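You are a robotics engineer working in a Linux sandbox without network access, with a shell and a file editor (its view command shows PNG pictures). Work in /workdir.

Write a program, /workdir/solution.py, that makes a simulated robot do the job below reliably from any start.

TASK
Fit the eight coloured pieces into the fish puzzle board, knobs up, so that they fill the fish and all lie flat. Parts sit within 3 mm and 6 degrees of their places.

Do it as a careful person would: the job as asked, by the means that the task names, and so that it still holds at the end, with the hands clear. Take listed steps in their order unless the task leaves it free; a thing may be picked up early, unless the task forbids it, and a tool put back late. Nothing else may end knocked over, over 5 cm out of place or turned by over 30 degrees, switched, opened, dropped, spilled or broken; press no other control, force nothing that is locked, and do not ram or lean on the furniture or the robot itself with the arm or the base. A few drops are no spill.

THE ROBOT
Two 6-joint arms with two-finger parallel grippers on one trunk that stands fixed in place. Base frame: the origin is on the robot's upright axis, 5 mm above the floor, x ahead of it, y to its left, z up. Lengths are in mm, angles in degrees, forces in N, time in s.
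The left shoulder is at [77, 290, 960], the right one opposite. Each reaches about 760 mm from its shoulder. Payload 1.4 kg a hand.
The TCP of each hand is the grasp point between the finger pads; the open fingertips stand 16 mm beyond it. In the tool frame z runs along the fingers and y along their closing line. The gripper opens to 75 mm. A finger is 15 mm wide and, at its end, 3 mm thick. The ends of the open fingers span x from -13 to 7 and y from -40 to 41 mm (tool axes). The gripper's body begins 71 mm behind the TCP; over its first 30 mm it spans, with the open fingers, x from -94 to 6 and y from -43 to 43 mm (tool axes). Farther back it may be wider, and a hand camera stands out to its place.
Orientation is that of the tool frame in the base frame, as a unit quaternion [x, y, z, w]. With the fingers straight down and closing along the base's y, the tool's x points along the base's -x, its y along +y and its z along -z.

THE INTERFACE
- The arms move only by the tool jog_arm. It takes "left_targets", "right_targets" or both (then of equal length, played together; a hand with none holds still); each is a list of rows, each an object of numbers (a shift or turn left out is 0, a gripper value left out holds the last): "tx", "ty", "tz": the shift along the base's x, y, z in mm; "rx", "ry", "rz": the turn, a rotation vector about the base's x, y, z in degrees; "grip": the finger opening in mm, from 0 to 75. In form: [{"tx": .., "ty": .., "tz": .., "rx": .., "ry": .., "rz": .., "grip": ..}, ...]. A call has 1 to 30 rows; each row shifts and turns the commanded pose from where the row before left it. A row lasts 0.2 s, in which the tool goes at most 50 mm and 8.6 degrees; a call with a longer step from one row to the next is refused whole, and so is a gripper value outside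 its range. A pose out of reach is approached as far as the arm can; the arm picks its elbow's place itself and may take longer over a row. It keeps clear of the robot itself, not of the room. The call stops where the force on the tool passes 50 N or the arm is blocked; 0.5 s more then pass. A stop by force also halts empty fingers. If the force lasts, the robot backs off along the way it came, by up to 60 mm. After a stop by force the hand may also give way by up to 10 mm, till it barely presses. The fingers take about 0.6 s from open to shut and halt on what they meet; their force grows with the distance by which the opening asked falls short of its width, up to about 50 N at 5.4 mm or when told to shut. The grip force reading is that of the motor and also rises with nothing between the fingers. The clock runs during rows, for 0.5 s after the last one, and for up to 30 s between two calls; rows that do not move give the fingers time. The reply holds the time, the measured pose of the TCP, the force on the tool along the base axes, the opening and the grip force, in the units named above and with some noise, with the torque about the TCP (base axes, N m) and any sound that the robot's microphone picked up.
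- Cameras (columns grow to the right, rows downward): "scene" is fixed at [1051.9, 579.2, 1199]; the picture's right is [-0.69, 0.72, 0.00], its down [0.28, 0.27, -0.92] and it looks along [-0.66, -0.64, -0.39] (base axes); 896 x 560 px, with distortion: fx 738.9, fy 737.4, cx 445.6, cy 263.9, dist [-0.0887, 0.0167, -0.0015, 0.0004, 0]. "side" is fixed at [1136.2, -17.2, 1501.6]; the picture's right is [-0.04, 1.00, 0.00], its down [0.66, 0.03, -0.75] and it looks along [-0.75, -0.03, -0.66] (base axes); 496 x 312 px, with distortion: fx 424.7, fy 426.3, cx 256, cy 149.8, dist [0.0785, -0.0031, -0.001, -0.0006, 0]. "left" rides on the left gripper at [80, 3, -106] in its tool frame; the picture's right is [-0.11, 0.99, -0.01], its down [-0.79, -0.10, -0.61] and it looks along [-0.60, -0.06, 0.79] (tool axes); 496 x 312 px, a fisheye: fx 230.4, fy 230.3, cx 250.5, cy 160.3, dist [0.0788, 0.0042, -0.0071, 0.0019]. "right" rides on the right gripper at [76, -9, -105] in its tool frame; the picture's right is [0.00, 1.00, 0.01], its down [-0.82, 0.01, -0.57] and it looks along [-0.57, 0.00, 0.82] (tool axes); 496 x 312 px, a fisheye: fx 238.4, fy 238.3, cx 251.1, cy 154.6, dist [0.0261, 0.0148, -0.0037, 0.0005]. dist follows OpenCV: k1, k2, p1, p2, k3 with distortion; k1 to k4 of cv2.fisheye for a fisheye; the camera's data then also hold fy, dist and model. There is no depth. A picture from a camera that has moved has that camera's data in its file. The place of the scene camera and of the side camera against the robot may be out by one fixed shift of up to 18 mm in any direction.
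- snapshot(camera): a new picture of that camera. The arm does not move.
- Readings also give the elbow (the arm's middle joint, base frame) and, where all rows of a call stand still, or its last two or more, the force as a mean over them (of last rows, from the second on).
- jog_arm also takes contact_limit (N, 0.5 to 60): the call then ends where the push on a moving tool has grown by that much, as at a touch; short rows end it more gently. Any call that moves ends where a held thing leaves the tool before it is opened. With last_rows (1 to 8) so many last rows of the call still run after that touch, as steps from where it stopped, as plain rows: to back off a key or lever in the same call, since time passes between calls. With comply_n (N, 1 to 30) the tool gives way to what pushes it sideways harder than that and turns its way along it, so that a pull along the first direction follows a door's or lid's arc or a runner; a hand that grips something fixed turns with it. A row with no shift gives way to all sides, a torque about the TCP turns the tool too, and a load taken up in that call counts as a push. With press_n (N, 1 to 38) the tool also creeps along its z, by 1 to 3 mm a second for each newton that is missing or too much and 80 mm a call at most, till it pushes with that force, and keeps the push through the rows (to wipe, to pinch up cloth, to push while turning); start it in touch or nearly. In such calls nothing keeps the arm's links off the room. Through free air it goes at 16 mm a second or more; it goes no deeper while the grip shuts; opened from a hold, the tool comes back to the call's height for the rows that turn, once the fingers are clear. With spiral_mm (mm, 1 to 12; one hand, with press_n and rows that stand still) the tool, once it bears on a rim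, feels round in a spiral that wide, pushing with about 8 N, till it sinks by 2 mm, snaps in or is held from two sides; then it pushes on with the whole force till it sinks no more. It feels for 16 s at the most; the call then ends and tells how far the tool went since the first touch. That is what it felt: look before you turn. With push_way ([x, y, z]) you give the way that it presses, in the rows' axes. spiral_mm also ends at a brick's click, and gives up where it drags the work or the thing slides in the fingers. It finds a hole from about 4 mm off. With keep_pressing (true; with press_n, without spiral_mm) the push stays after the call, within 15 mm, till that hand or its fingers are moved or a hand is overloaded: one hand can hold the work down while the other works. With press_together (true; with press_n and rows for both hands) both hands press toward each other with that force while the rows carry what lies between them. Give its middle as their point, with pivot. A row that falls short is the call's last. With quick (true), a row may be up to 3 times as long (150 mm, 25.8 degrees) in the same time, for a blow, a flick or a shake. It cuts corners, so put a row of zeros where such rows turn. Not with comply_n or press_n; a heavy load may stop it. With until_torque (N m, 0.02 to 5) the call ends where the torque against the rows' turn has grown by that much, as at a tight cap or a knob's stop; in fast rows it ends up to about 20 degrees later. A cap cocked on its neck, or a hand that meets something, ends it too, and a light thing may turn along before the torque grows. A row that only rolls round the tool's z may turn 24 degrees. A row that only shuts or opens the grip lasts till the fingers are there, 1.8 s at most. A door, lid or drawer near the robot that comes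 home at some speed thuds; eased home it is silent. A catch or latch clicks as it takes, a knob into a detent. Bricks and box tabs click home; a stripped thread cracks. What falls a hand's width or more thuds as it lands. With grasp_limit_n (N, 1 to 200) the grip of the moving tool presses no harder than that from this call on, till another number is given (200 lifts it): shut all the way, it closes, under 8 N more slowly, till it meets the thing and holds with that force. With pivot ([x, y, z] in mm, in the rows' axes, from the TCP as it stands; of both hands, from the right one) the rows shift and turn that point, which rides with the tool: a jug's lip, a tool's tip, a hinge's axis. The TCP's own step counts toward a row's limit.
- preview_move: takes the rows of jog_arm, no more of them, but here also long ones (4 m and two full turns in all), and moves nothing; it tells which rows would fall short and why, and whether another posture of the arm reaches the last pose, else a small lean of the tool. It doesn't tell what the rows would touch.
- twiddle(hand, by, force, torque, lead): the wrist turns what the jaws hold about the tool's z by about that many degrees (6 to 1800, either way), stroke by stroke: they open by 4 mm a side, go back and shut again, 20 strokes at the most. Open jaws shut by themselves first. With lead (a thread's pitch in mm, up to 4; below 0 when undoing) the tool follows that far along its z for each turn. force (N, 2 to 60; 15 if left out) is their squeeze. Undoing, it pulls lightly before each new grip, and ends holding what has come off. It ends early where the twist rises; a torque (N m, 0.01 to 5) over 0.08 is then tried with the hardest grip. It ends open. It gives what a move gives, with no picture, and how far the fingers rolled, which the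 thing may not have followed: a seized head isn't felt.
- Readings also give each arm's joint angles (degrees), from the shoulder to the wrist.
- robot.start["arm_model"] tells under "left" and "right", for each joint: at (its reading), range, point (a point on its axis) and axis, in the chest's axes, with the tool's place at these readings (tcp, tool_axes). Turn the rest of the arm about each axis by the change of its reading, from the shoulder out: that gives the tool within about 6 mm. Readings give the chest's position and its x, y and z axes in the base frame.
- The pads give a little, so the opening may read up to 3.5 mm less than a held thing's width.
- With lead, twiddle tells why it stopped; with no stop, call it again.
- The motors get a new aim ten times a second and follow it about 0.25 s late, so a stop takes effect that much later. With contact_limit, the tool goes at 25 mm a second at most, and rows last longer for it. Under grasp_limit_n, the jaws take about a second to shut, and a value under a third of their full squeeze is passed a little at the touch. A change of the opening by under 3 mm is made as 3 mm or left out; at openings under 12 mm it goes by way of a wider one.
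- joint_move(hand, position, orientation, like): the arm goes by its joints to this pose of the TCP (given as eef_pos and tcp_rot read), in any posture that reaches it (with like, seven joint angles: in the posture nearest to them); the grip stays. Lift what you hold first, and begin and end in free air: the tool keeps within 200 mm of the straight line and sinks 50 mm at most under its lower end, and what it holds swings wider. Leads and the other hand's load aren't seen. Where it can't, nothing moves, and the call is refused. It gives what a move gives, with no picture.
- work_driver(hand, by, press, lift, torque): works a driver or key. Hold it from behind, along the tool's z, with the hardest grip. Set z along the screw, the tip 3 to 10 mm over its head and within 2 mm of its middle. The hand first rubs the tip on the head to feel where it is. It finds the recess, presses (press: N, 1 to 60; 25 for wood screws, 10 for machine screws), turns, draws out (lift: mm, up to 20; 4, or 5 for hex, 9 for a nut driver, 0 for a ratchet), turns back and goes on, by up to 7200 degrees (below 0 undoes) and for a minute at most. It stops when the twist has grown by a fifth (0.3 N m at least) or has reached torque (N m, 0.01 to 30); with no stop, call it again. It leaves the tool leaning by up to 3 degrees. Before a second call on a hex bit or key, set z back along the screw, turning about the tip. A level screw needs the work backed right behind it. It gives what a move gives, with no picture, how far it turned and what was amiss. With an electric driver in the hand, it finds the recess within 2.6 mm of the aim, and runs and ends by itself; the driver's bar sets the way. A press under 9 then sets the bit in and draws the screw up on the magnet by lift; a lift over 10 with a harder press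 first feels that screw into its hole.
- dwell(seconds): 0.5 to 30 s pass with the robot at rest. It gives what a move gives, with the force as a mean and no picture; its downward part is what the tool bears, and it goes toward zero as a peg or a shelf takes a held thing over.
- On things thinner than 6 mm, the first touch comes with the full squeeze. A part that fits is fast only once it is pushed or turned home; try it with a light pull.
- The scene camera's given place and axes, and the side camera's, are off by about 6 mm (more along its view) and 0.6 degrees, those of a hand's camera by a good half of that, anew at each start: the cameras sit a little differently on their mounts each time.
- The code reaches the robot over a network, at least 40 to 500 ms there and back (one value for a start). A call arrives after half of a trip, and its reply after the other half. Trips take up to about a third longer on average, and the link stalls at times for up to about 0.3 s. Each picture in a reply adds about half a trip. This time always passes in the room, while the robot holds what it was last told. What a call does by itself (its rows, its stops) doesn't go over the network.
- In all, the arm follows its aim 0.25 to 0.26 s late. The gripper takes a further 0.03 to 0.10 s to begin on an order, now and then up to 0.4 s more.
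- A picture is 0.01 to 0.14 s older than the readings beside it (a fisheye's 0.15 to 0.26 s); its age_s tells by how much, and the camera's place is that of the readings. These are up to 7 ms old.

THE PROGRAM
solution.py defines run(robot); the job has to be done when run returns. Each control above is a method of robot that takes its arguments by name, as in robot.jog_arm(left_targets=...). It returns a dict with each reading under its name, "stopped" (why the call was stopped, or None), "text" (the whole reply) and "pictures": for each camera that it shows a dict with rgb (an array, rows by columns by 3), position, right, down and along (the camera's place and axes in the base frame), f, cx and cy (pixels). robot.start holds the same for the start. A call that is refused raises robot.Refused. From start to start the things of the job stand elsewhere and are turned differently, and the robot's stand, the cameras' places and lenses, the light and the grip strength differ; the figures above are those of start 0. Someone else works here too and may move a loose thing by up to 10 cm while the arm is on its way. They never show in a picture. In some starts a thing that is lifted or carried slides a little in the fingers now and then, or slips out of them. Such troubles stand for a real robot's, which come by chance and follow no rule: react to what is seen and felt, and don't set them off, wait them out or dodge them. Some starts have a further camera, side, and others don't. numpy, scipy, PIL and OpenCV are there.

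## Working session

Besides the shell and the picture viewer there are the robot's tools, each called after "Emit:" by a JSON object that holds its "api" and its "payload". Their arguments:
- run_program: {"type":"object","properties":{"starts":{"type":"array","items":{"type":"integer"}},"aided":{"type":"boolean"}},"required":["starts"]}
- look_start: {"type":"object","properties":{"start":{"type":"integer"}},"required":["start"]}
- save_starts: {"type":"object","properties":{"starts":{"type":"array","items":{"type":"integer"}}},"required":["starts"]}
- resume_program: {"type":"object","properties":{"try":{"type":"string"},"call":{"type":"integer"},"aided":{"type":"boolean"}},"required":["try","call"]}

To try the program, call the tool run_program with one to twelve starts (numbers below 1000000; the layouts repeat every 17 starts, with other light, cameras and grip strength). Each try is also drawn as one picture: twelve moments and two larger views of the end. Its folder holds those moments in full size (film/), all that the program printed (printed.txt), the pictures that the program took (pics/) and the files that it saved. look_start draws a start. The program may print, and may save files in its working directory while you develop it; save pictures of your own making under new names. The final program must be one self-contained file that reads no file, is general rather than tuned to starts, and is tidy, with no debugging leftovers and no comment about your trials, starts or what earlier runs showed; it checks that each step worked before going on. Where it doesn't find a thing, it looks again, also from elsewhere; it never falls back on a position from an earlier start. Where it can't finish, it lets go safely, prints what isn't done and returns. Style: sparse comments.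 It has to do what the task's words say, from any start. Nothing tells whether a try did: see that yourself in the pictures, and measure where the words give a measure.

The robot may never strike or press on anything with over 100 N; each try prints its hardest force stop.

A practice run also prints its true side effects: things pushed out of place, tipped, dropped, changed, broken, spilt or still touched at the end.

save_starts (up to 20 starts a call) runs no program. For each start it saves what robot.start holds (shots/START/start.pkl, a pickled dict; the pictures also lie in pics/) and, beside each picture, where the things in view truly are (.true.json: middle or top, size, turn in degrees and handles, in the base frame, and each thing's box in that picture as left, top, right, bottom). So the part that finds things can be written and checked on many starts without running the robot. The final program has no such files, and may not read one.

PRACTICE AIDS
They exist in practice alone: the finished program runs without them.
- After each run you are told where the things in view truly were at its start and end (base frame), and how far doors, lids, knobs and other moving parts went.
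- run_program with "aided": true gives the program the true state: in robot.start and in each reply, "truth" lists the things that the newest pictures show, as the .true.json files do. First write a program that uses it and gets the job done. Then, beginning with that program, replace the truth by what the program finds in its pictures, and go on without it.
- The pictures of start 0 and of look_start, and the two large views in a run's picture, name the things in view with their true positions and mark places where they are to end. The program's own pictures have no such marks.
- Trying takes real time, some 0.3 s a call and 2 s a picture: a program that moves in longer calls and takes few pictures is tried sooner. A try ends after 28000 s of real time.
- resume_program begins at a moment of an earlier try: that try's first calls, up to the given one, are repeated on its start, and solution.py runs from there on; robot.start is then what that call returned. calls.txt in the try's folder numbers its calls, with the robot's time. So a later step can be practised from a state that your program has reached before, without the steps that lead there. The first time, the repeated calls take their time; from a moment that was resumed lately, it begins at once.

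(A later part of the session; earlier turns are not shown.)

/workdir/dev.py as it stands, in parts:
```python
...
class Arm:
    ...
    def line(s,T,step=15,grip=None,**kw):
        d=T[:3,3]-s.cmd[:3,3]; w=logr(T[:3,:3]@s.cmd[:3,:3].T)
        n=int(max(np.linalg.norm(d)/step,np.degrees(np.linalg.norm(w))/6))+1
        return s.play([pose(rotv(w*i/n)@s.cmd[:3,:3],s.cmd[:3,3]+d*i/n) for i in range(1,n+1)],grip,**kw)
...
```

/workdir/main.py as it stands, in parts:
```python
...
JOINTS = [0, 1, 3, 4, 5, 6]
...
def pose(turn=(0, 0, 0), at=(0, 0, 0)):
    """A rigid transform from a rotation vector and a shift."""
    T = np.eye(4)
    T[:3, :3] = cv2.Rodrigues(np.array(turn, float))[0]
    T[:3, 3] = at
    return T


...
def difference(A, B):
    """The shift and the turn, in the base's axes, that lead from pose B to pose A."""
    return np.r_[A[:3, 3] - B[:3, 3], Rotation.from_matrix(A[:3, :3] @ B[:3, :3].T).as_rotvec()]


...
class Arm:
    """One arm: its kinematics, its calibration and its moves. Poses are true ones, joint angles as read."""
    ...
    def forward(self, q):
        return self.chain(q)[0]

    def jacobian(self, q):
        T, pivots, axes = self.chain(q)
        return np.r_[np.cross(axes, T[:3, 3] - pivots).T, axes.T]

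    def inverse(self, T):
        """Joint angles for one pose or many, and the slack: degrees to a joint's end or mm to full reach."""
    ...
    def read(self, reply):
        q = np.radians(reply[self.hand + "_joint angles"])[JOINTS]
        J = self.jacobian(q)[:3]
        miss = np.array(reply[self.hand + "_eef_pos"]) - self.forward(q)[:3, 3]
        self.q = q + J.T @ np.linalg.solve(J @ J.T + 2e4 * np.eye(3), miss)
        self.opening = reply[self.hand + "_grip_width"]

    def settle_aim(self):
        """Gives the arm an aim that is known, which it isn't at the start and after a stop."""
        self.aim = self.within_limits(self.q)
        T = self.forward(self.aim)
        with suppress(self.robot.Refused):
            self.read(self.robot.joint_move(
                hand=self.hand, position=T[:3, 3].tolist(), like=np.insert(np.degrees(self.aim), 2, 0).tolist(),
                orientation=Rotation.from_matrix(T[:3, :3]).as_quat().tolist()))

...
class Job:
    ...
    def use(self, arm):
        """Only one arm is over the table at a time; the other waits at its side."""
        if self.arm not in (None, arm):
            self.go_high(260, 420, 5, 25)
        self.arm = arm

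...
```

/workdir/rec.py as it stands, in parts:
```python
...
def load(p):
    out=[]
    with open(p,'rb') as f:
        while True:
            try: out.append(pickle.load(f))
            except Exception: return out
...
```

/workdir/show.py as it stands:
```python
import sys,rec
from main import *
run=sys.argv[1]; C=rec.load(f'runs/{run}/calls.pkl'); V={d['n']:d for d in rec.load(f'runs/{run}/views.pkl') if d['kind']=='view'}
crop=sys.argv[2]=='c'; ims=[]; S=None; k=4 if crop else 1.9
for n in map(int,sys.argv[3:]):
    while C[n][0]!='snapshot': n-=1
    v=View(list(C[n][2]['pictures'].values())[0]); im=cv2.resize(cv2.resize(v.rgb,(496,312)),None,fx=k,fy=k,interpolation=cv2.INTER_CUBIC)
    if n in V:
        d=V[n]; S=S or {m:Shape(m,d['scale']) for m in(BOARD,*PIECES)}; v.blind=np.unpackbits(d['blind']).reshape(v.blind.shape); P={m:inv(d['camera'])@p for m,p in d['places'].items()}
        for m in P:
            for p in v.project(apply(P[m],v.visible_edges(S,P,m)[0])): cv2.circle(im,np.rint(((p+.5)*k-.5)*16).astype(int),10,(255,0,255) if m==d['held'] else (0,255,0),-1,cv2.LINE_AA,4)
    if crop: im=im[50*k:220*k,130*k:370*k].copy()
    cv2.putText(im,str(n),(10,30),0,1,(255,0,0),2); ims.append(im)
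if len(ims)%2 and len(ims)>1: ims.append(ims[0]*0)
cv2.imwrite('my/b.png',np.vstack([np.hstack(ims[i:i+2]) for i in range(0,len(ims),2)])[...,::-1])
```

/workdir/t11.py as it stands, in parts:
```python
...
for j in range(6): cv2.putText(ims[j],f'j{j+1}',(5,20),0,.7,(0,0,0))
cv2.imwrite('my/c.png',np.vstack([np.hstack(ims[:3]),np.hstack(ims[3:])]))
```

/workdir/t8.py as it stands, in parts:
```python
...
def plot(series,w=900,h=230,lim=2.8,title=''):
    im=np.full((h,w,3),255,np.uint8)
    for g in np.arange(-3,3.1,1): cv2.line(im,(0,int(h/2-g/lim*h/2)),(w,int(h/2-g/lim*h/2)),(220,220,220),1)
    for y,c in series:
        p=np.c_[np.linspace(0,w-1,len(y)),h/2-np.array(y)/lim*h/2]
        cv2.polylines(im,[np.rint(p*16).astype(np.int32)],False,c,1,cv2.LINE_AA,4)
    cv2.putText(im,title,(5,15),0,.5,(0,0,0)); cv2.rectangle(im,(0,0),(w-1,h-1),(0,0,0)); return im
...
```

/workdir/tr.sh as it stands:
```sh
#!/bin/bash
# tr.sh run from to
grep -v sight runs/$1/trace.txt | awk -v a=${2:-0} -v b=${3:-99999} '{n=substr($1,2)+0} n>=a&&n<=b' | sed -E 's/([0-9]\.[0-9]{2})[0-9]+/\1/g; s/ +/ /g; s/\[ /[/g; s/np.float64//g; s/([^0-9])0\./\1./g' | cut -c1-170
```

View /workdir/my/b.png

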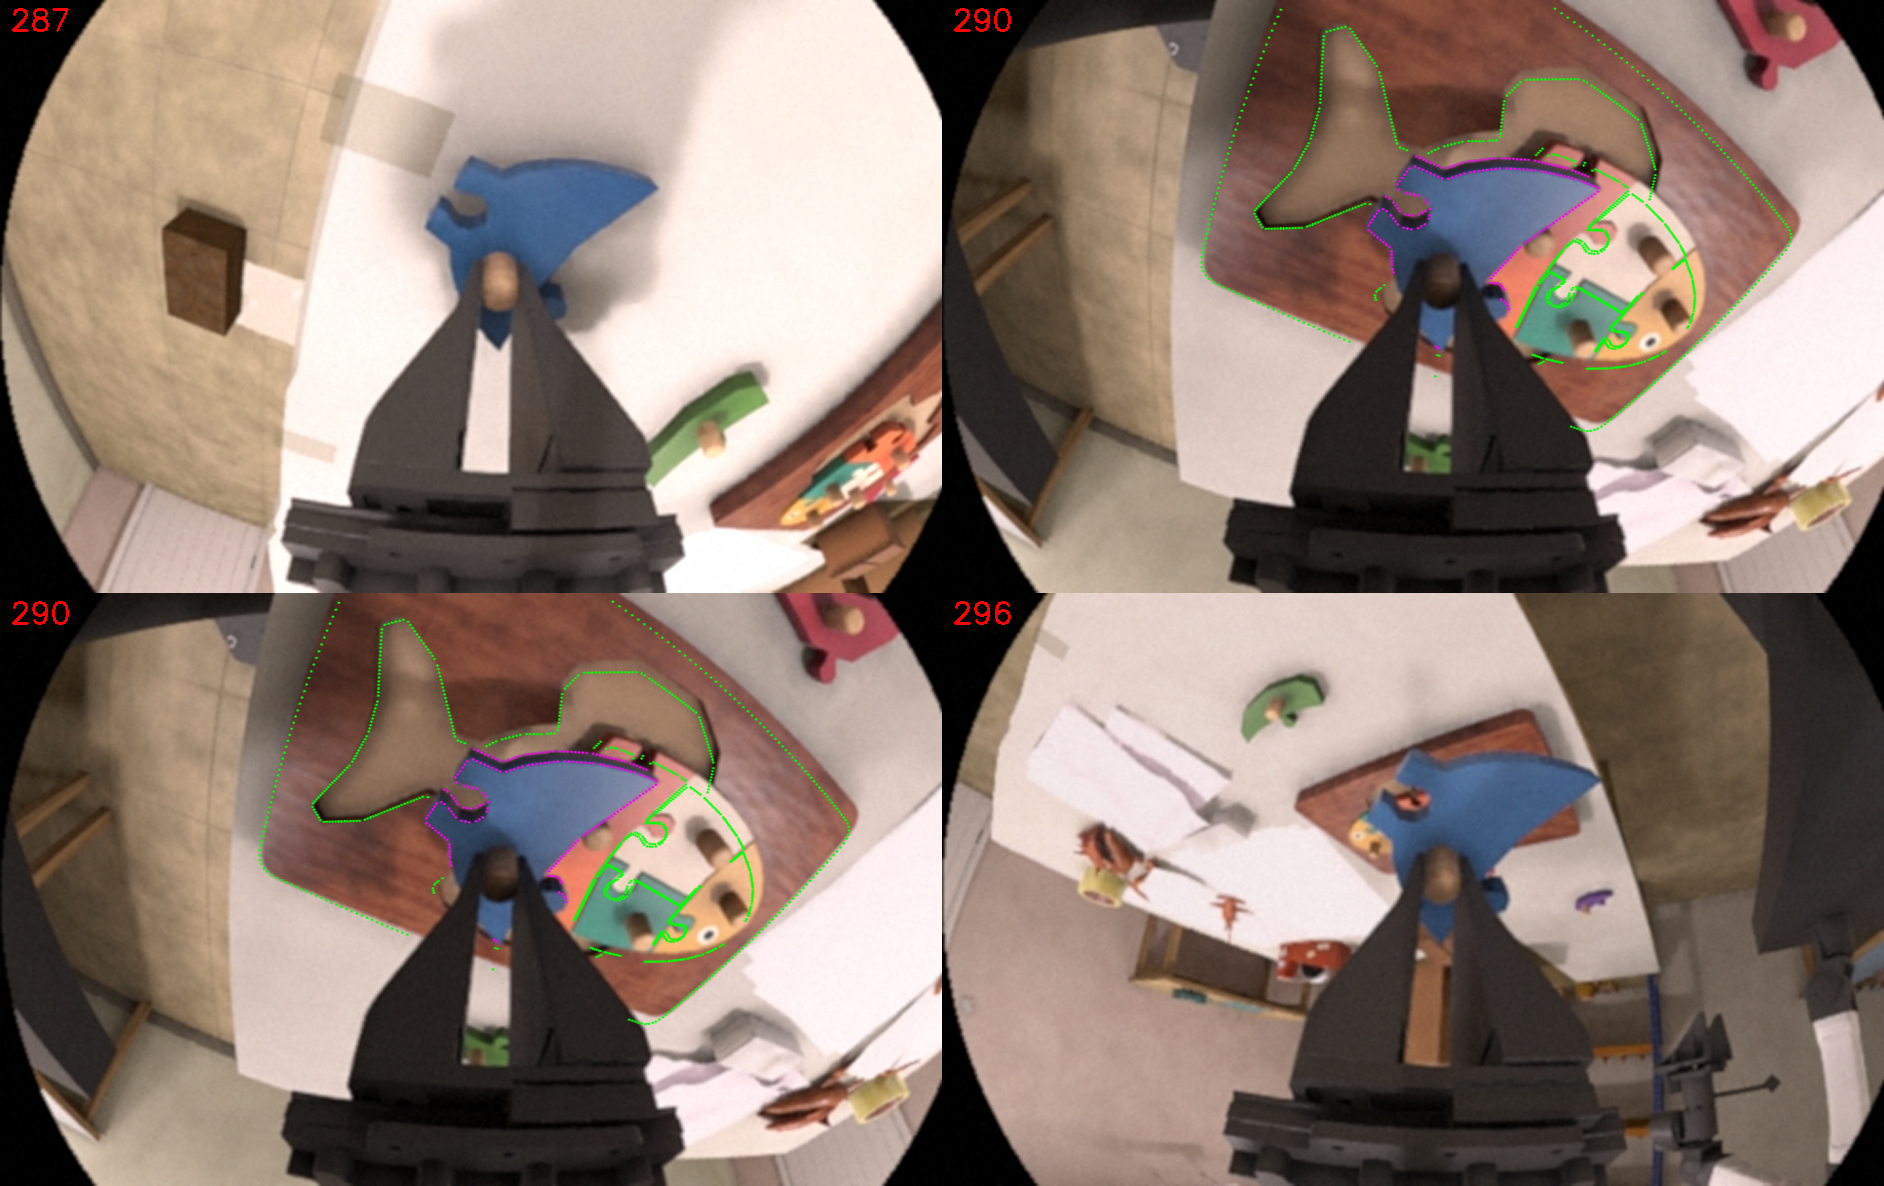

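View /workdir/runs/020_start5/film.png

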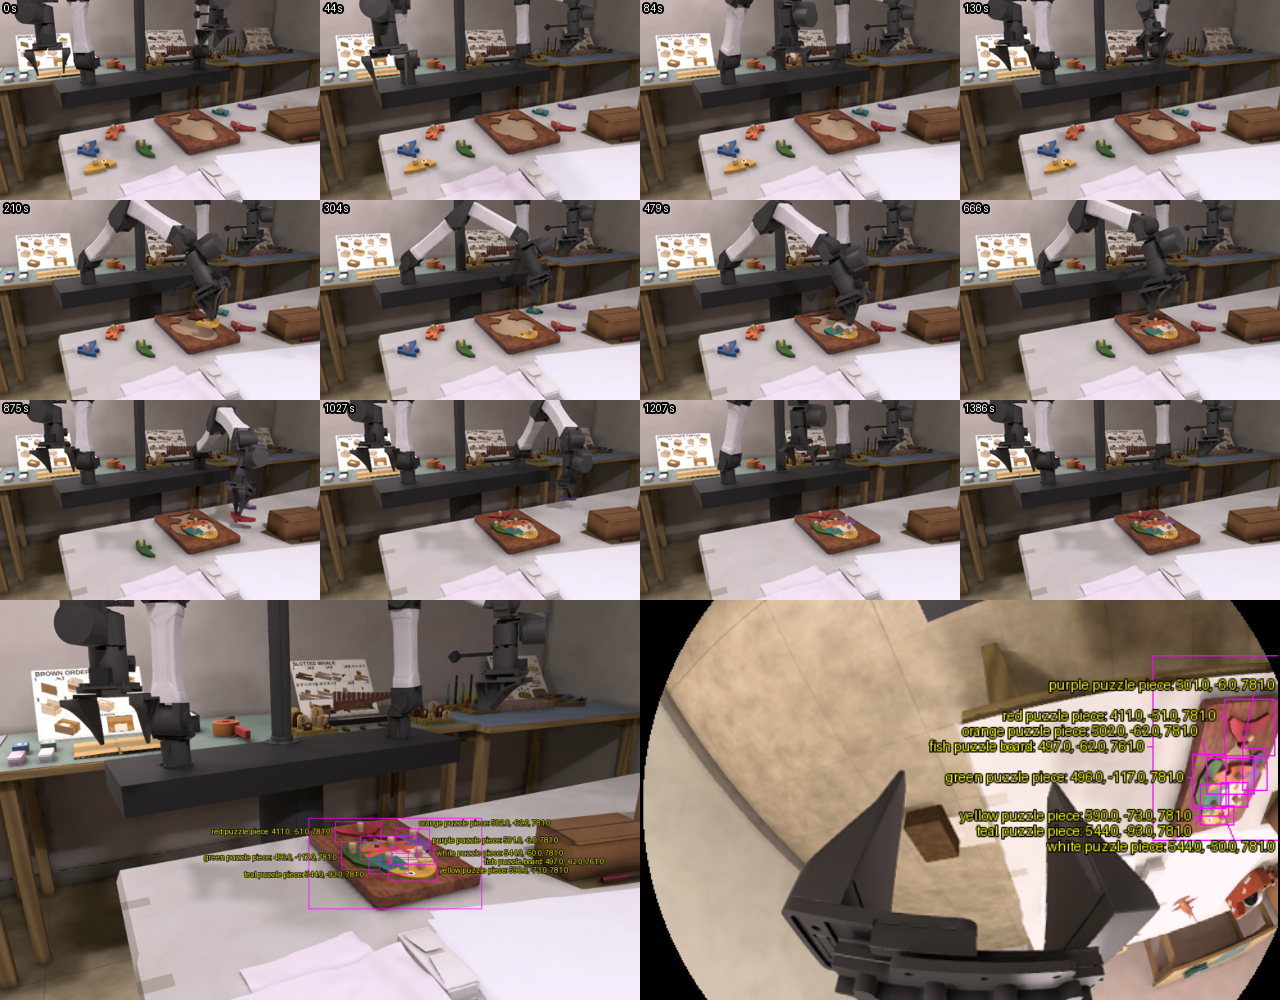

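```bash
cd /workdir && cat > cl.py <<'E'
import sys,rec,numpy as np
C=rec.load(f'runs/{sys.argv[1]}/calls.pkl')
for n in range(int(sys.argv[2]),int(sys.argv[3])+1):
    name,kw,r=C[n]
    if name=='snapshot': continue
    h='left' if 'left_targets' in kw or kw.get('hand')=='left' else 'right'
    if isinstance(r,str): print(n,r[:200]); continue
    rows=kw.get(h+'_targets',[{}])
    print(n,name[:5],h[0],len(rows),rows[0].get('grip',''),r[h+'_eef_pos'],r[h+'_grip_width'],r[h+'_force'],(r['stopped'] or '')[:60], r['text'][-int(sys.argv[4]):] if len(sys.argv)>4 else '')
E
python cl.py 020_start5 286 312
```

```text
286 jog_a r 1 0.0 [461.0, -411.3, 781.5] 11.2 [3.4, -0.6, 0.1]  
288 jog_a r 9  [457.5, -409.5, 819.8] 11.2 [0.1, 0.3, -2.9]  
289 jog_a r 25  [454.0, -66.8, 834.1] 11.2 [5.1, 2.2, -1.7]  
291 jog_a r 6  [451.7, -67.5, 858.2] 11.2 [0.4, -1.4, -3.1]  
292 jog_a r 30  [451.1, -79.4, 877.9] 11.2 [9.4, 5.0, -0.7]  
293 jog_a r 5  [451.3, -80.1, 878.1] 11.2 [7.8, 4.4, -0.3]  
295 jog_a r 15  [340.8, -266.9, 971.3] 11.2 [4.1, 0.1, 1.4]  
297 jog_a r 19  [306.5, -131.9, 952.9] 11.2 [-0.2, -1.1, 2.3]  
299 jog_a r 28  [377.5, -184.8, 961.2] 11.2 [-5.9, -1.6, -3.3]  
301 jog_a r 30  [371.5, -143.0, 961.5] 11.2 [1.0, 0.6, 0.7]  
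302 jog_a r 10  [401.6, -122.7, 885.7] 11.2 [0.6, -0.1, 2.1]  
304 jog_a r 12  [347.3, -41.3, 912.3] 11.2 [5.1, 5.0, -0.5]  
306 jog_a r 1 15.641839734550018 [347.8, -41.2, 912.5] 15.3 [-0.1, -0.7, 0.0]  
307 jog_a r 1 26.0 [347.8, -41.2, 912.5] 26.2 [-0.6, -2.4, -0.2]  
308 jog_a r 9  [346.5, -42.0, 953.8] 26.2 [0.3, -1.1, -2.6]  
309 jog_a r 28 75.0 [449.8, -78.5, 882.6] 75.1 [2.7, 3.1, 1.2]  
311 jog_a r 10 75.0 [545.7, -98.9, 862.9] 75.1 [-11.6, -3.7, -1.7]  
```

```bash
cd /workdir; ./tr.sh 020_start28 684 760 | cut -c1-110; python show.py 020_start28 c 700 720 740 760
```

```text
[684] pick [-3.73 1.25 -7.02 .32 .96 .08] .9 -1.34
[686] pick [-.09 -.47 .27 .06 .13 .03] .95 -2.18
[688] held green .94 0 [.03 .64 -.08 -.18 -.02 -.1 ] 10.8
[692] held green .75 0 [.23 .03 .1 .18 -.02 -.09] 10.8
[692] posture [25.26 54.26 66.27 60.93 90.61 100.4 ]
[694] held green .93 0 [-.1 .18 .15 .17 .08 .06] 10.8
[694] ins [-2.94 .74 -18.89 -.72 -.24 -.62] gap -2.57 clear 8.4 sh .91 .93 0 0
[696] ins [1.69 .09 -12.78 -.84 -1.95 -.37] gap -.97 clear 1.3 sh .91 .94 0 0
[698] ins [.35 -.3 -14.24 -.93 -1.87 -.08] gap -.05 clear 2.8 sh .90 .91 0 0
[700] ins [-1.28 1.48 -12.66 -.44 -1.36 .18] gap -.99 clear 1.6 sh .93 .92 0 0
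[702] ins [1.18 .77 -15.25 -.74 -2.03 -.29] gap -.68 clear 3.8 sh .88 .93 0 0
[704] ins [1.48 3.49 -11.58 -.02 -1.86 .23] gap -3.09 clear .3 sh .89 .91 0 0
[706] ins [2.65 1.59 -12.17 -.67 -2.09 -.28] gap -2.31 clear .7 sh .87 .93 0 1
[708] ins [2.41 .39 -12.94 -1.04 -2.22 .03] gap -1.76 clear 1.2 sh .91 .93 0 0
[710] ins [2.36 .37 -14.06 -1.06 -2.28 -.01] gap -1.69 clear 2.3 sh .90 .92 0 1
[712] ins [2.57 1.46 -14.94 -.73 -2.34 -.03] gap -2.23 clear 3.3 sh .89 .92 0 2
[714] ins [3.02 4.39 -11.53 -.08 -1.98 .27] gap -4.35 clear .1 sh .92 .92 0 0
[716] ins [2.9 1.62 -12.96 -.86 -2. -.13] gap -2.57 clear 1.4 sh .89 .93 0 0
[718] ins [2.83 1.03 -13.79 -1.03 -2.07 .07] gap -2.33 clear 2.2 sh .87 .93 0 1
[720] ins [2.88 1.22 -13.9 -.99 -2.13 .05] gap -2.42 clear 2.3 sh .88 .93 0 2
[722] ins [2.22 .85 -13.98 -1.09 -1.99 .15] gap -1.70 clear 2.4 sh .87 .92 0 0
[724] ins [2.8 1.2 -14.09 -1. -2.07 -.28] gap -2.25 clear 2.5 sh .89 .94 0 1
[726] ins [2.14 .96 -15.73 -1.05 -2.1 .1 ] gap -1.67 clear 4.1 sh .84 .90 0 0
[728] ins [2.74 1.25 -13.86 -.89 -2.5 .08] gap -2.31 clear 2.1 sh .87 .93 0 0
[730] ins [3.01 1.46 -13.86 -.85 -2.59 .23] gap -2.69 clear 2.0 sh .87 .90 0 1
[732] ins [3.57 1.56 -14.29 -.83 -2.59 -.31] gap -3.08 clear 2.4 sh .90 .91 0 2
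[734] ins [2.64 1.11 -15. -.89 -2.52 .1 ] gap -2.17 clear 3.2 sh .87 .90 0 0
[736] ins [2.43 1.13 -15.72 -.89 -2.57 .05] gap -2.00 clear 3.9 sh .85 .91 0 1
[738] ins [3.31 1.22 -12.51 -.72 -2.87 .09] gap -2.86 clear .5 sh .88 .92 0 0
[740] ins [2.94 1.34 -13.57 -.67 -2.88 .05] gap -2.53 clear 1.5 sh .87 .92 0 1
[742] ins [2.44 1.12 -14.02 -.67 -2.73 .03] gap -1.99 clear 2.1 sh .90 .91 0 2
[744] ins [.55 .36 -15.85 -.79 -2.53 .07] gap -.04 clear 4.0 sh .90 .91 0 0
[746] ins [3.67 1.55 -12.47 -.38 -3.31 -.03] gap -3.25 clear .2 sh .88 .94 0 0
[748] ins [3.2 1.24 -12.51 -.39 -3.25 .03] gap -2.74 clear .3 sh .91 .93 0 1
[750] ins [1.91 1.07 -13.14 -.31 -2.94 -.04] gap -1.47 clear 1.1 sh .89 .93 0 0
[752] ins [3.05 1.35 -13.71 -.26 -3.28 .01] gap -2.62 clear 1.4 sh .88 .93 0 0
[754] ins [3.5 1.37 -14.23 -.15 -3.37 -.02] gap -3.04 clear 1.9 sh .88 .94 0 1
[756] ins [3.24 1.57 -14.96 -.06 -3.36 -.05] gap -2.87 clear 2.7 sh .88 .92 0 2
[758] ins [1.88 1.03 -16.69 -.1 -3.12 -.04] gap -1.43 clear 4.6 sh .90 .92 0 0
[760] ins [3.06 1.26 -12.97 .08 -3.68 -.08] gap -2.56 clear .5 sh .88 .96 0 0
```

View /workdir/my/b.png

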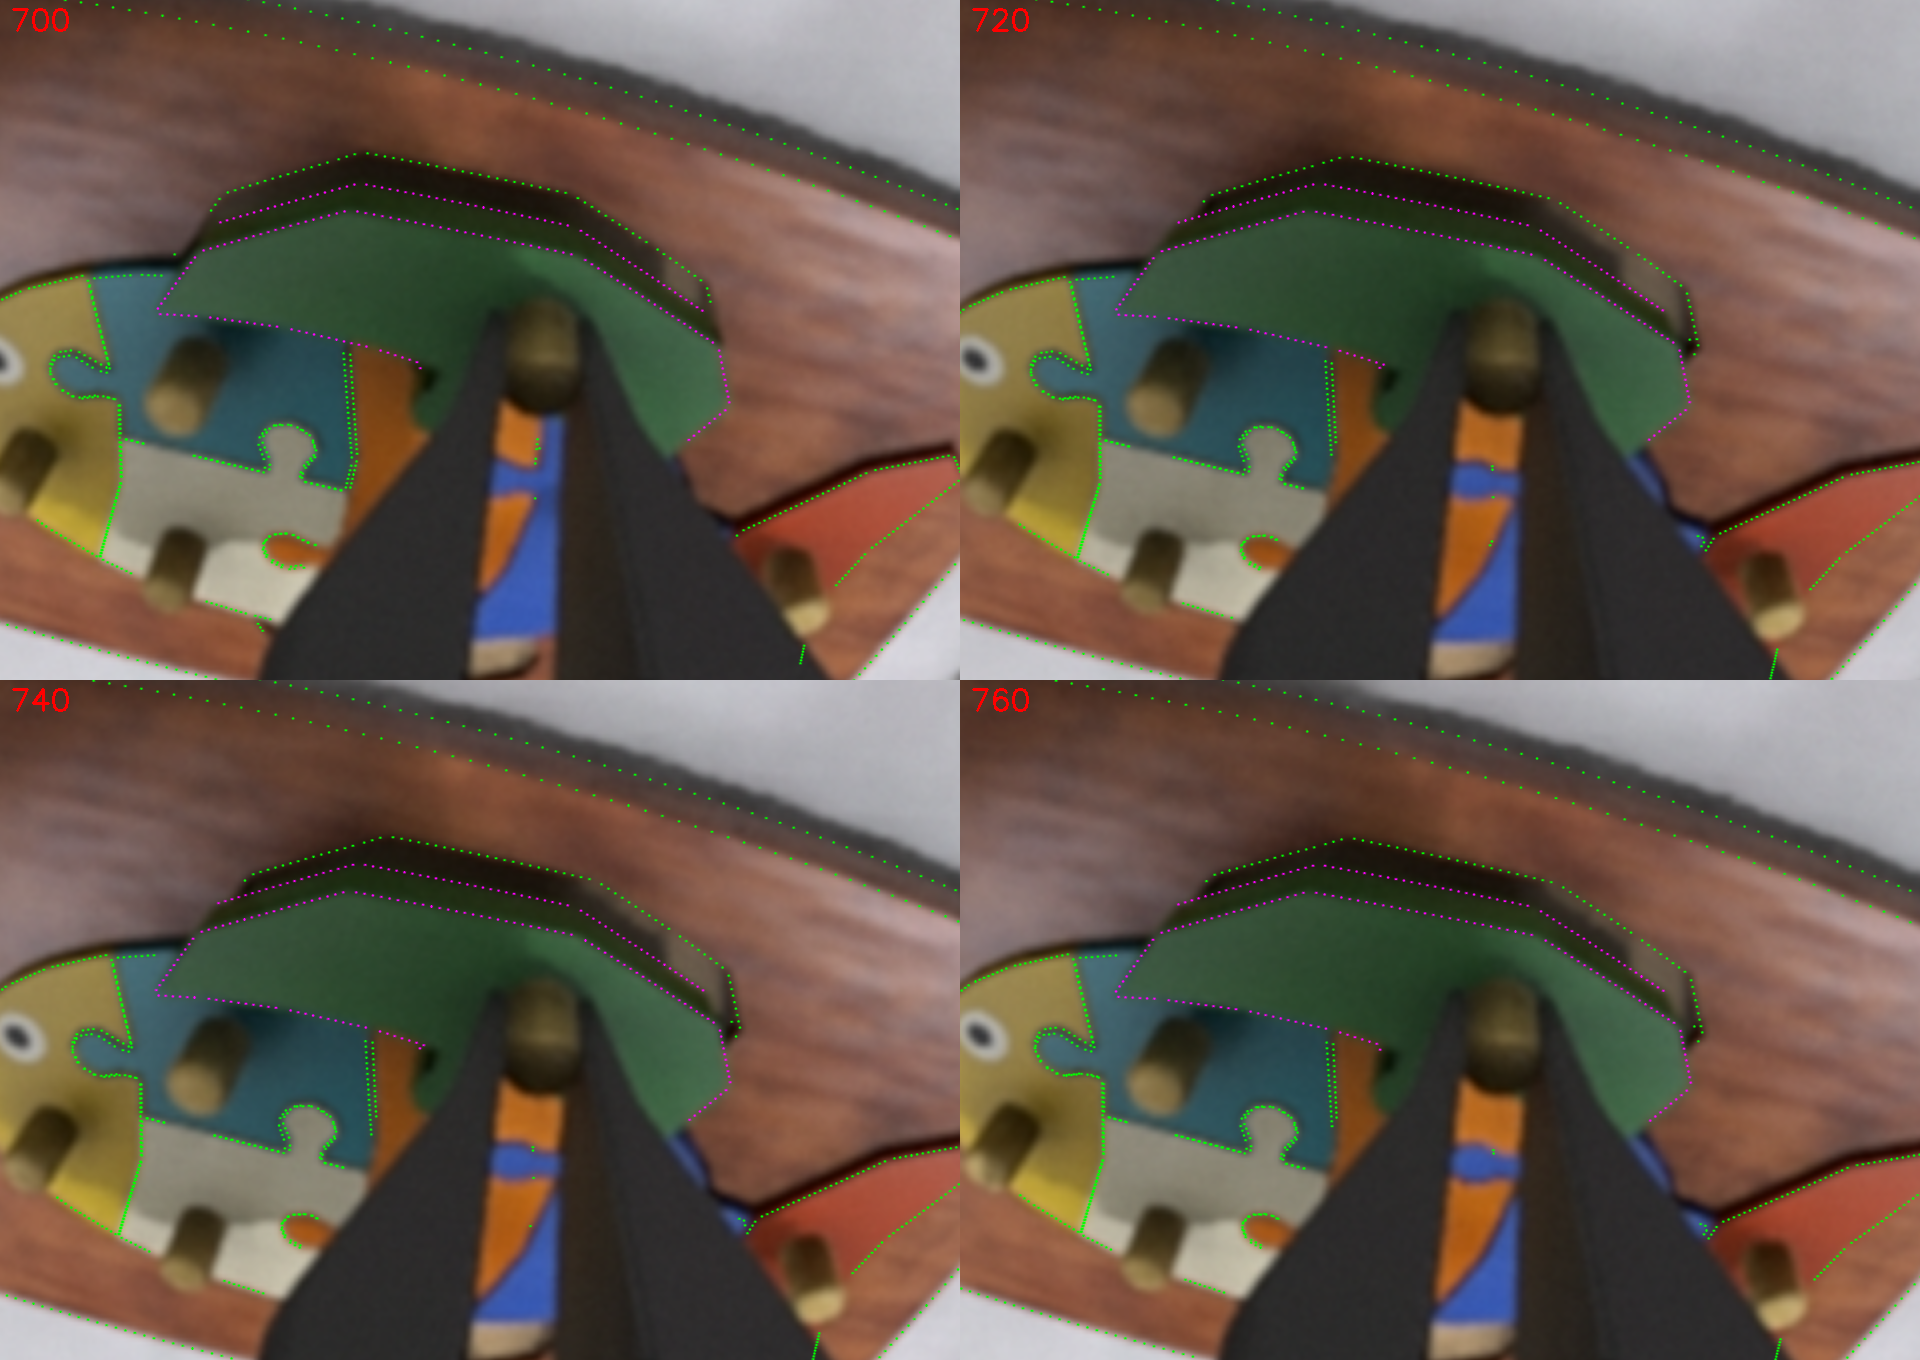

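```bash
cd /workdir && cat nud.py; python nud.py 020_start28 694 750 | cut -c1-200
```

```text
import sys,rec,types
from main import *
run=sys.argv[1]; a,b=int(sys.argv[2]),int(sys.argv[3])
C=rec.load(f'runs/{run}/calls.pkl'); D=rec.load(f'runs/{run}/views.pkl'); V={d['n']:d for d in D if d['kind']=='view'}
A={h:Arm(types.SimpleNamespace(start=C[0][2]),h) for h in('left','right')}
f=lambda x:' '.join('%3d'%round(v) for v in np.degrees(x)*100)
for d in D:
    n=d['n']
    if d['kind']=='nudge' and a<=n<=b:
        vis=np.linalg.solve(A[d['hand']].jacobian(d['q']),difference(V[n+1]['tool'],V[n-1]['tool'])) if n+1 in V and n-1 in V else np.zeros(6)
        print(n,'w',f(d['wanted']),'|g',f(d['got']),'|v',f(vis),'|A',f(d['A'][[1,3]]))
print([(C[i][0][:3],C[i][2].get('clock')) for i in range(a,a+6)],np.degrees(d.get('q',0)))
695 w   0  65   0  19 -59  61 |g -17 121 -77 112 -87  30 |v  -1 119 -63  95 -77  27 |A 269  78
697 w   0   0   0 -27  17  38 |g  -9   4 -34  23  10  31 |v  -3  10 -52  32   3  29 |A 210 125
699 w  32 -89 150 -129  83  40 |g  11 -10  34 -56  70  19 |v   2  -7  37 -55  71  26 |A 210 136
701 w   0   0   0   8 -55 -20 |g -13  14 -69 115 -60 -41 |v  -1   3 -57 102 -51 -48 |A 222  56
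703 w  34 -89 150 -140  76  52 |g   7 -20  98 -72  78  50 |v   3 -10  92 -65  75  56 |A 222 136
705 w   0   0   0 -64 -73 -27 |g  -8   3  -3  -5 -67 -49 |v   1  -9  15 -14 -61 -48 |A 235 136
707 w   0   0   0 -61 -11  27 |g   0   0 -16  15 -34  29 |v  -3   8 -26  14 -33  25 |A 270 156
709 w   0   0   0 -51  20   0 |g   2  14 -34  34  13   1 |v   0   1 -28  32   1  -1 |A 235 136
711 w   0   0   0 -49  19   0 |g   1  -5 -20  43  29  -1 |v   2  -2 -22  42  31   0 |A 270 156
713 w  37 -84 139 -150  85  43 |g  15 -41 141 -108  78  39 |v   2 -42 145 -108  75  40 |A 235 136
715 w   0   0   0 -103 -78 -31 |g -14  -3 -23 -12 -79 -40 |v   1  -4 -13 -16 -68 -42 |A 247 136
717 w   0   0   0 -69  -8  13 |g  -2   1  -9  10 -19  10 |v  -1  -4  -9  13 -17  17 |A 247 136
719 w   0   0   0 -65   8   0 |g   0   3  -8  11  10   0 |v  -1   5 -13  13   4   1 |A 284 156
721 w   0   0   0 -68   0   0 |g  -4 -10   8 -22   1   0 |v  -1  -1   1 -17  -2  -2 |A 321 177
723 w   0   0   0 -53   6 -15 |g   1   8 -11  20   9 -30 |v   2   1  -6  14   6 -30 |A 247 136
725 w   0   0   0 -60   0  28 |g   1   1 -35  35 -10  39 |v  -2   0 -38  38  -5  32 |A 284 156
727 w   0  19   0 -64   0   0 |g   0  43 -40  38   0   0 |v   0  49 -46  41  -1   2 |A 257 136
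729 w   0   0   0 -66   0   0 |g  -1   3  -3  11   0   0 |v   0   6 -11  15   1   3 |A 247 136
731 w   0   0   0 -75   0 -23 |g   1   1 -14  16   0 -49 |v   1 -12  13  -1   3 -51 |A 284 156
733 w   0   0   0 -78   0  31 |g  -3  -2 -17   8  -2  40 |v  -2   4 -25  11  -3  41 |A 321 177
735 w   0   0   0 -63   0   0 |g   1   7 -18  14   3  -1 |v  -2   6 -28  25  -2  -4 |A 247 136
737 w   0  17   0 -69   0   0 |g   2  45 -13  10  -1   0 |v   4  41   1  -8   1   8 |A 248 136
739 w   0   0   0 -77   9   0 |g   0  -8 -20   9  10   0 |v  -2   5 -34  32   2   2 |A 247 136
741 w   0   0   0 -70   0   0 |g  -3  10 -18  12  -9   0 |v   2  -8   4 -12   3  -3 |A 284 156
743 w   0   0   0 -58   0   0 |g   2  -7 -39  19  -1   0 |v  -3  13 -66  28  -5   1 |A 321 177
745 w   0  19   0 -28   0   0 |g   3  53 -11  47  -1   0 |v   3  43   2  42   0  -2 |A 238 136
747 w   0   0   0 -85   0   0 |g  -3  -2  -1 -10  -9   0 |v   0   2  -4  -5  -2   3 |A 247 136
749 w   0   0   0 -74   7   0 |g   1   0 -19   1  16   0 |v   2  -6  -7 -14  16  -1 |A 284 156
[('sna', None), ('jog', 953.3), ('sna', None), ('jog', 954.9), ('sna', None), ('jog', 956.5)] 0.0
```

```bash
cd /workdir && python - <<'E'
import rec,re,collections
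C=rec.load('runs/020_start28/calls.pkl')
print(C[733][2]['text']); print(C[733][1])
cnt=collections.Counter()
for n,c in enumerate(C[1:],1):
    if c[0]!='snapshot' and not isinstance(c[2],str):
        for l in c[2]['text'].split('\n'):
            k=re.sub(r'-?[\d.]+','#',l)[:200]
            cnt[k]+=1
for k,v in cnt.items():
    if v<1000: print(v,k)
E
```

```text
clock: 984.7
left_eef_pos: [273.7, 418.8, 973.4]
left_tcp_rot: [-0.183, 0.981, 0.024, 0.063]
left_force: [3.7, 1.5, 0.5]
left_torque: [-0.04, -0.08, -0.05]
left_grip_width: 74.9
left_finger_force: 0.1
left_joint angles: [-27.5, -3.6, 0.0, 108.7, 67.1, 90.5, -6.5]
left_elbow: [62.8, 302.0, 1222.7]
right_eef_pos: [470.1, -61.6, 815.5]
right_tcp_rot: [0.614, 0.789, -0.023, -0.011]
right_force: [-3.7, -0.9, -1.8]
right_torque: [0.01, -0.03, -0.04]
right_grip_width: 10.8
right_finger_force: 59.1
right_joint angles: [24.9, 53.4, 0.0, 64.4, 65.2, 90.0, 100.7]
right_elbow: [269.9, -201.9, 1117.0]
right joints allow a turn about the tool's z of: [10.0, -80.0]
chest position: [-0.2, 0.1, 959.9]
chest axes: [[1.0, 0.0, 0.0], [0.0, 1.0, 0.0], [0.0, 0.0, 1.0]]
{'right_targets': [{'tx': 0.10356486017212774, 'ty': 0.14158353969588688, 'tz': 11.59335364438175, 'rx': 0.27263324109766346, 'ry': -0.5532314490755011, 'rz': 0.27120101041066624}, {'tx': 13.120044523781132, 'ty': 5.740484711913098, 'tz': 0.26661976629168294, 'rx': 1.2468642520920425, 'ry': -2.7484870702829984, 'rz': -2.2040044025057686}, {'tx': -9.920849980985224, 'ty': -4.297899647176621, 'tz': -0.2731471708312938, 'rx': -0.9326384126474379, 'ry': 2.0331770290171463, 'rz': 1.8972757822199682}]}
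73 left joints allow a turn about the tool's z of: [#, #]
21 left_mean force: [#, #, #]
21 right_mean force: [#, #, #]
1 heard: thud
```

```bash
cd /workdir && cat > t13.py <<'E'
import sys,rec,types,pickle,os
from main import *
import matplotlib; matplotlib.use('Agg'); import matplotlib.pyplot as plt
def series(run,h='right'):
    fn=f'my/ser_{run}_{h}.pkl'
    if os.path.exists(fn): return pickle.load(open(fn,'rb'))
    C=rec.load(f'runs/{run}/calls.pkl'); A=Arm(types.SimpleNamespace(start=C[0][2]),h); T=None; out=[]
    for n,(name,kw,r) in enumerate(C):
        if isinstance(r,str): continue
        if name=='joint_move' and kw['hand']==h: T=pose(Rotation.from_quat(kw['orientation']).as_rotvec(),kw['position'])
        if name=='jog_arm' and h+'_targets' in kw:
            for w in kw[h+'_targets']:
                T=T.copy(); T[:3,:3]=pose(np.radians([w['rx'],w['ry'],w['rz']]))[:3,:3]@T[:3,:3]; T[:3,3]+=[w['tx'],w['ty'],w['tz']]
            A.read(r); aim=A.inverse(T)[0]
            for _ in range(3): aim=aim+np.linalg.solve(A.jacobian(aim),difference(T,A.forward(aim)))
            J=A.jacobian(A.q); tau=J.T@np.r_[np.array(r[h+'_force'])/1000,r[h+'_torque']]
            qr=np.radians(r[h+'_joint angles'])[JOINTS]
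            out.append(np.r_[n,np.degrees(A.q),np.degrees(aim-A.q),tau,np.array(r[h+'_eef_pos'])-A.forward(qr)[:3,3],len(kw[h+'_targets'])])
    out=np.array(out); pickle.dump(out,open(fn,'wb')); return out
if __name__=='__main__':
    fig,ax=plt.subplots(2*len(sys.argv[1:]),6,figsize=(20,6*len(sys.argv[1:])))
    for i,run in enumerate(sys.argv[1:]):
        S=series(run)
        for j in range(6):
            ax[2*i,j].scatter(S[:,7+j],S[:,13+j],c=S[:,0],s=6); ax[2*i,j].set_title(f'{run} j{j+1} tau vs aim-q'); ax[2*i,j].grid()
            ax[2*i+1,j].plot(S[:,0],S[:,7+j],'.',ms=3); ax[2*i+1,j].grid(); ax[2*i+1,j].set_ylim(-3,3)
        print(run,S[:,19:22].mean(0),S[:,19:22].std(0))
    plt.tight_layout(); plt.savefig('my/c.png',dpi=80)
E
python t13.py 020_start28 020_start10
```

```text
Traceback (most recent call last):
  File "/workdir/t13.py", line 3, in <module>
    import matplotlib; matplotlib.use('Agg'); import matplotlib.pyplot as plt
    ^^^^^^^^^^^^^^^^^
ModuleNotFoundError: No module named 'matplotlib'
```

View /workdir/my/c.png

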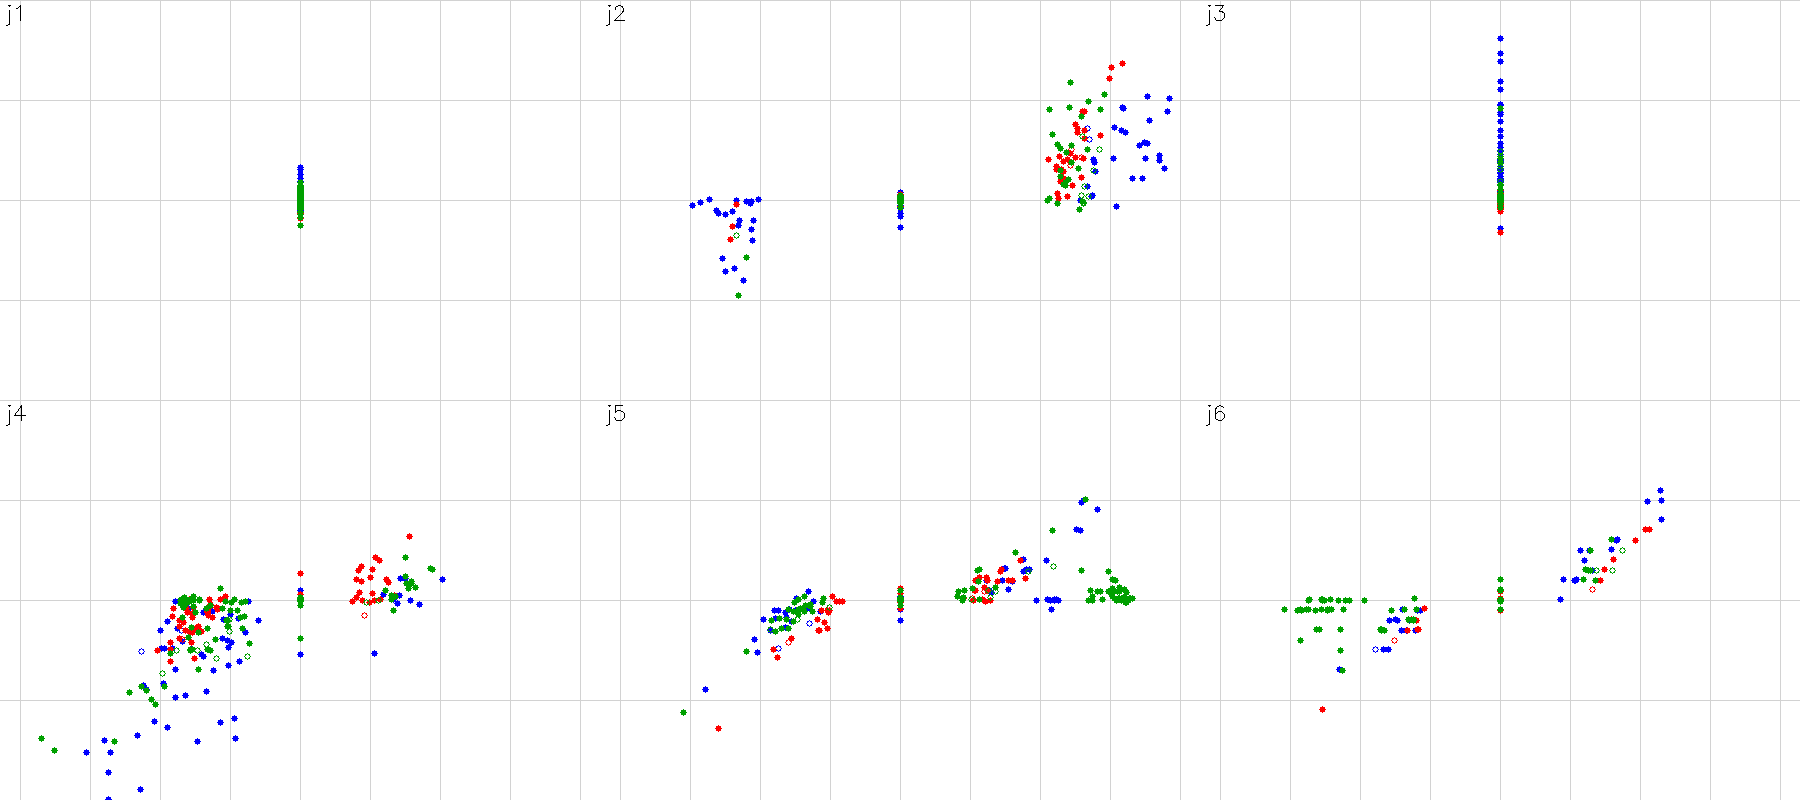

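```bash
cd /workdir && cat > pl.py <<'E'
import cv2,numpy as np
def panel(x,y,c=None,title='',xl=None,yl=None,W=300,H=220):
    im=np.full((H,W,3),255,np.uint8); x=np.asarray(x,float); y=np.asarray(y,float)
    xl=xl or (np.percentile(x,.5),np.percentile(x,99.5)+1e-6); yl=yl or (np.percentile(y,.5),np.percentile(y,99.5)+1e-6)
    X=lambda v:int((v-xl[0])/(xl[1]-xl[0])*(W-10)+5); Y=lambda v:int(H-5-(v-yl[0])/(yl[1]-yl[0])*(H-25))
    cv2.line(im,(X(0),0),(X(0),H),(200,)*3); cv2.line(im,(0,Y(0)),(W,Y(0)),(200,)*3)
    c=np.zeros(len(x)) if c is None else (np.asarray(c,float)-np.min(c))/(np.ptp(c)+1e-9)
    col=cv2.applyColorMap((c*255).astype(np.uint8)[:,None],cv2.COLORMAP_JET)[:,0]
    for a,b,k in zip(x,y,col): cv2.circle(im,(X(a),Y(b)),1,(k*.85).tolist(),-1)
    cv2.putText(im,f'{title} x{xl[0]:.3g}:{xl[1]:.3g} y{yl[0]:.2g}:{yl[1]:.2g}',(3,12),0,.4,(0,0,0)); cv2.rectangle(im,(0,0),(W-1,H-1),(0,0,0))
    return im
def save(rows): cv2.imwrite('/workdir/my/c.png',np.vstack([np.hstack(r) for r in rows]))
E
python - <<'E'
s=open('/workdir/t13.py').read()
s=s.replace("import matplotlib; matplotlib.use('Agg'); import matplotlib.pyplot as plt","from pl import *")
s=s[:s.index("if __name__")]+'''if __name__=='__main__':
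    rows=[]
    for run in sys.argv[1:]:
        S=series(run)
        rows.append([panel(S[:,7+j],S[:,13+j],S[:,0],f'j{j+1} tau') for j in range(6)])
        rows.append([panel(S[:,0],S[:,7+j],S[:,3],f'j{j+1} aim-q',yl=(-2.5,2.5)) for j in range(6)])
        print(run,S[:,19:22].mean(0),S[:,19:22].std(0))
    save(rows)
'''
open('/workdir/t13.py','w').write(s)
E
python t13.py 020_start28 020_start10
```

```text
020_start28 [-0.    0.02 -0.06] [0.24 0.26 0.27]
020_start10 [-0.02 -0.04  0.  ] [0.25 0.25 0.25]
```

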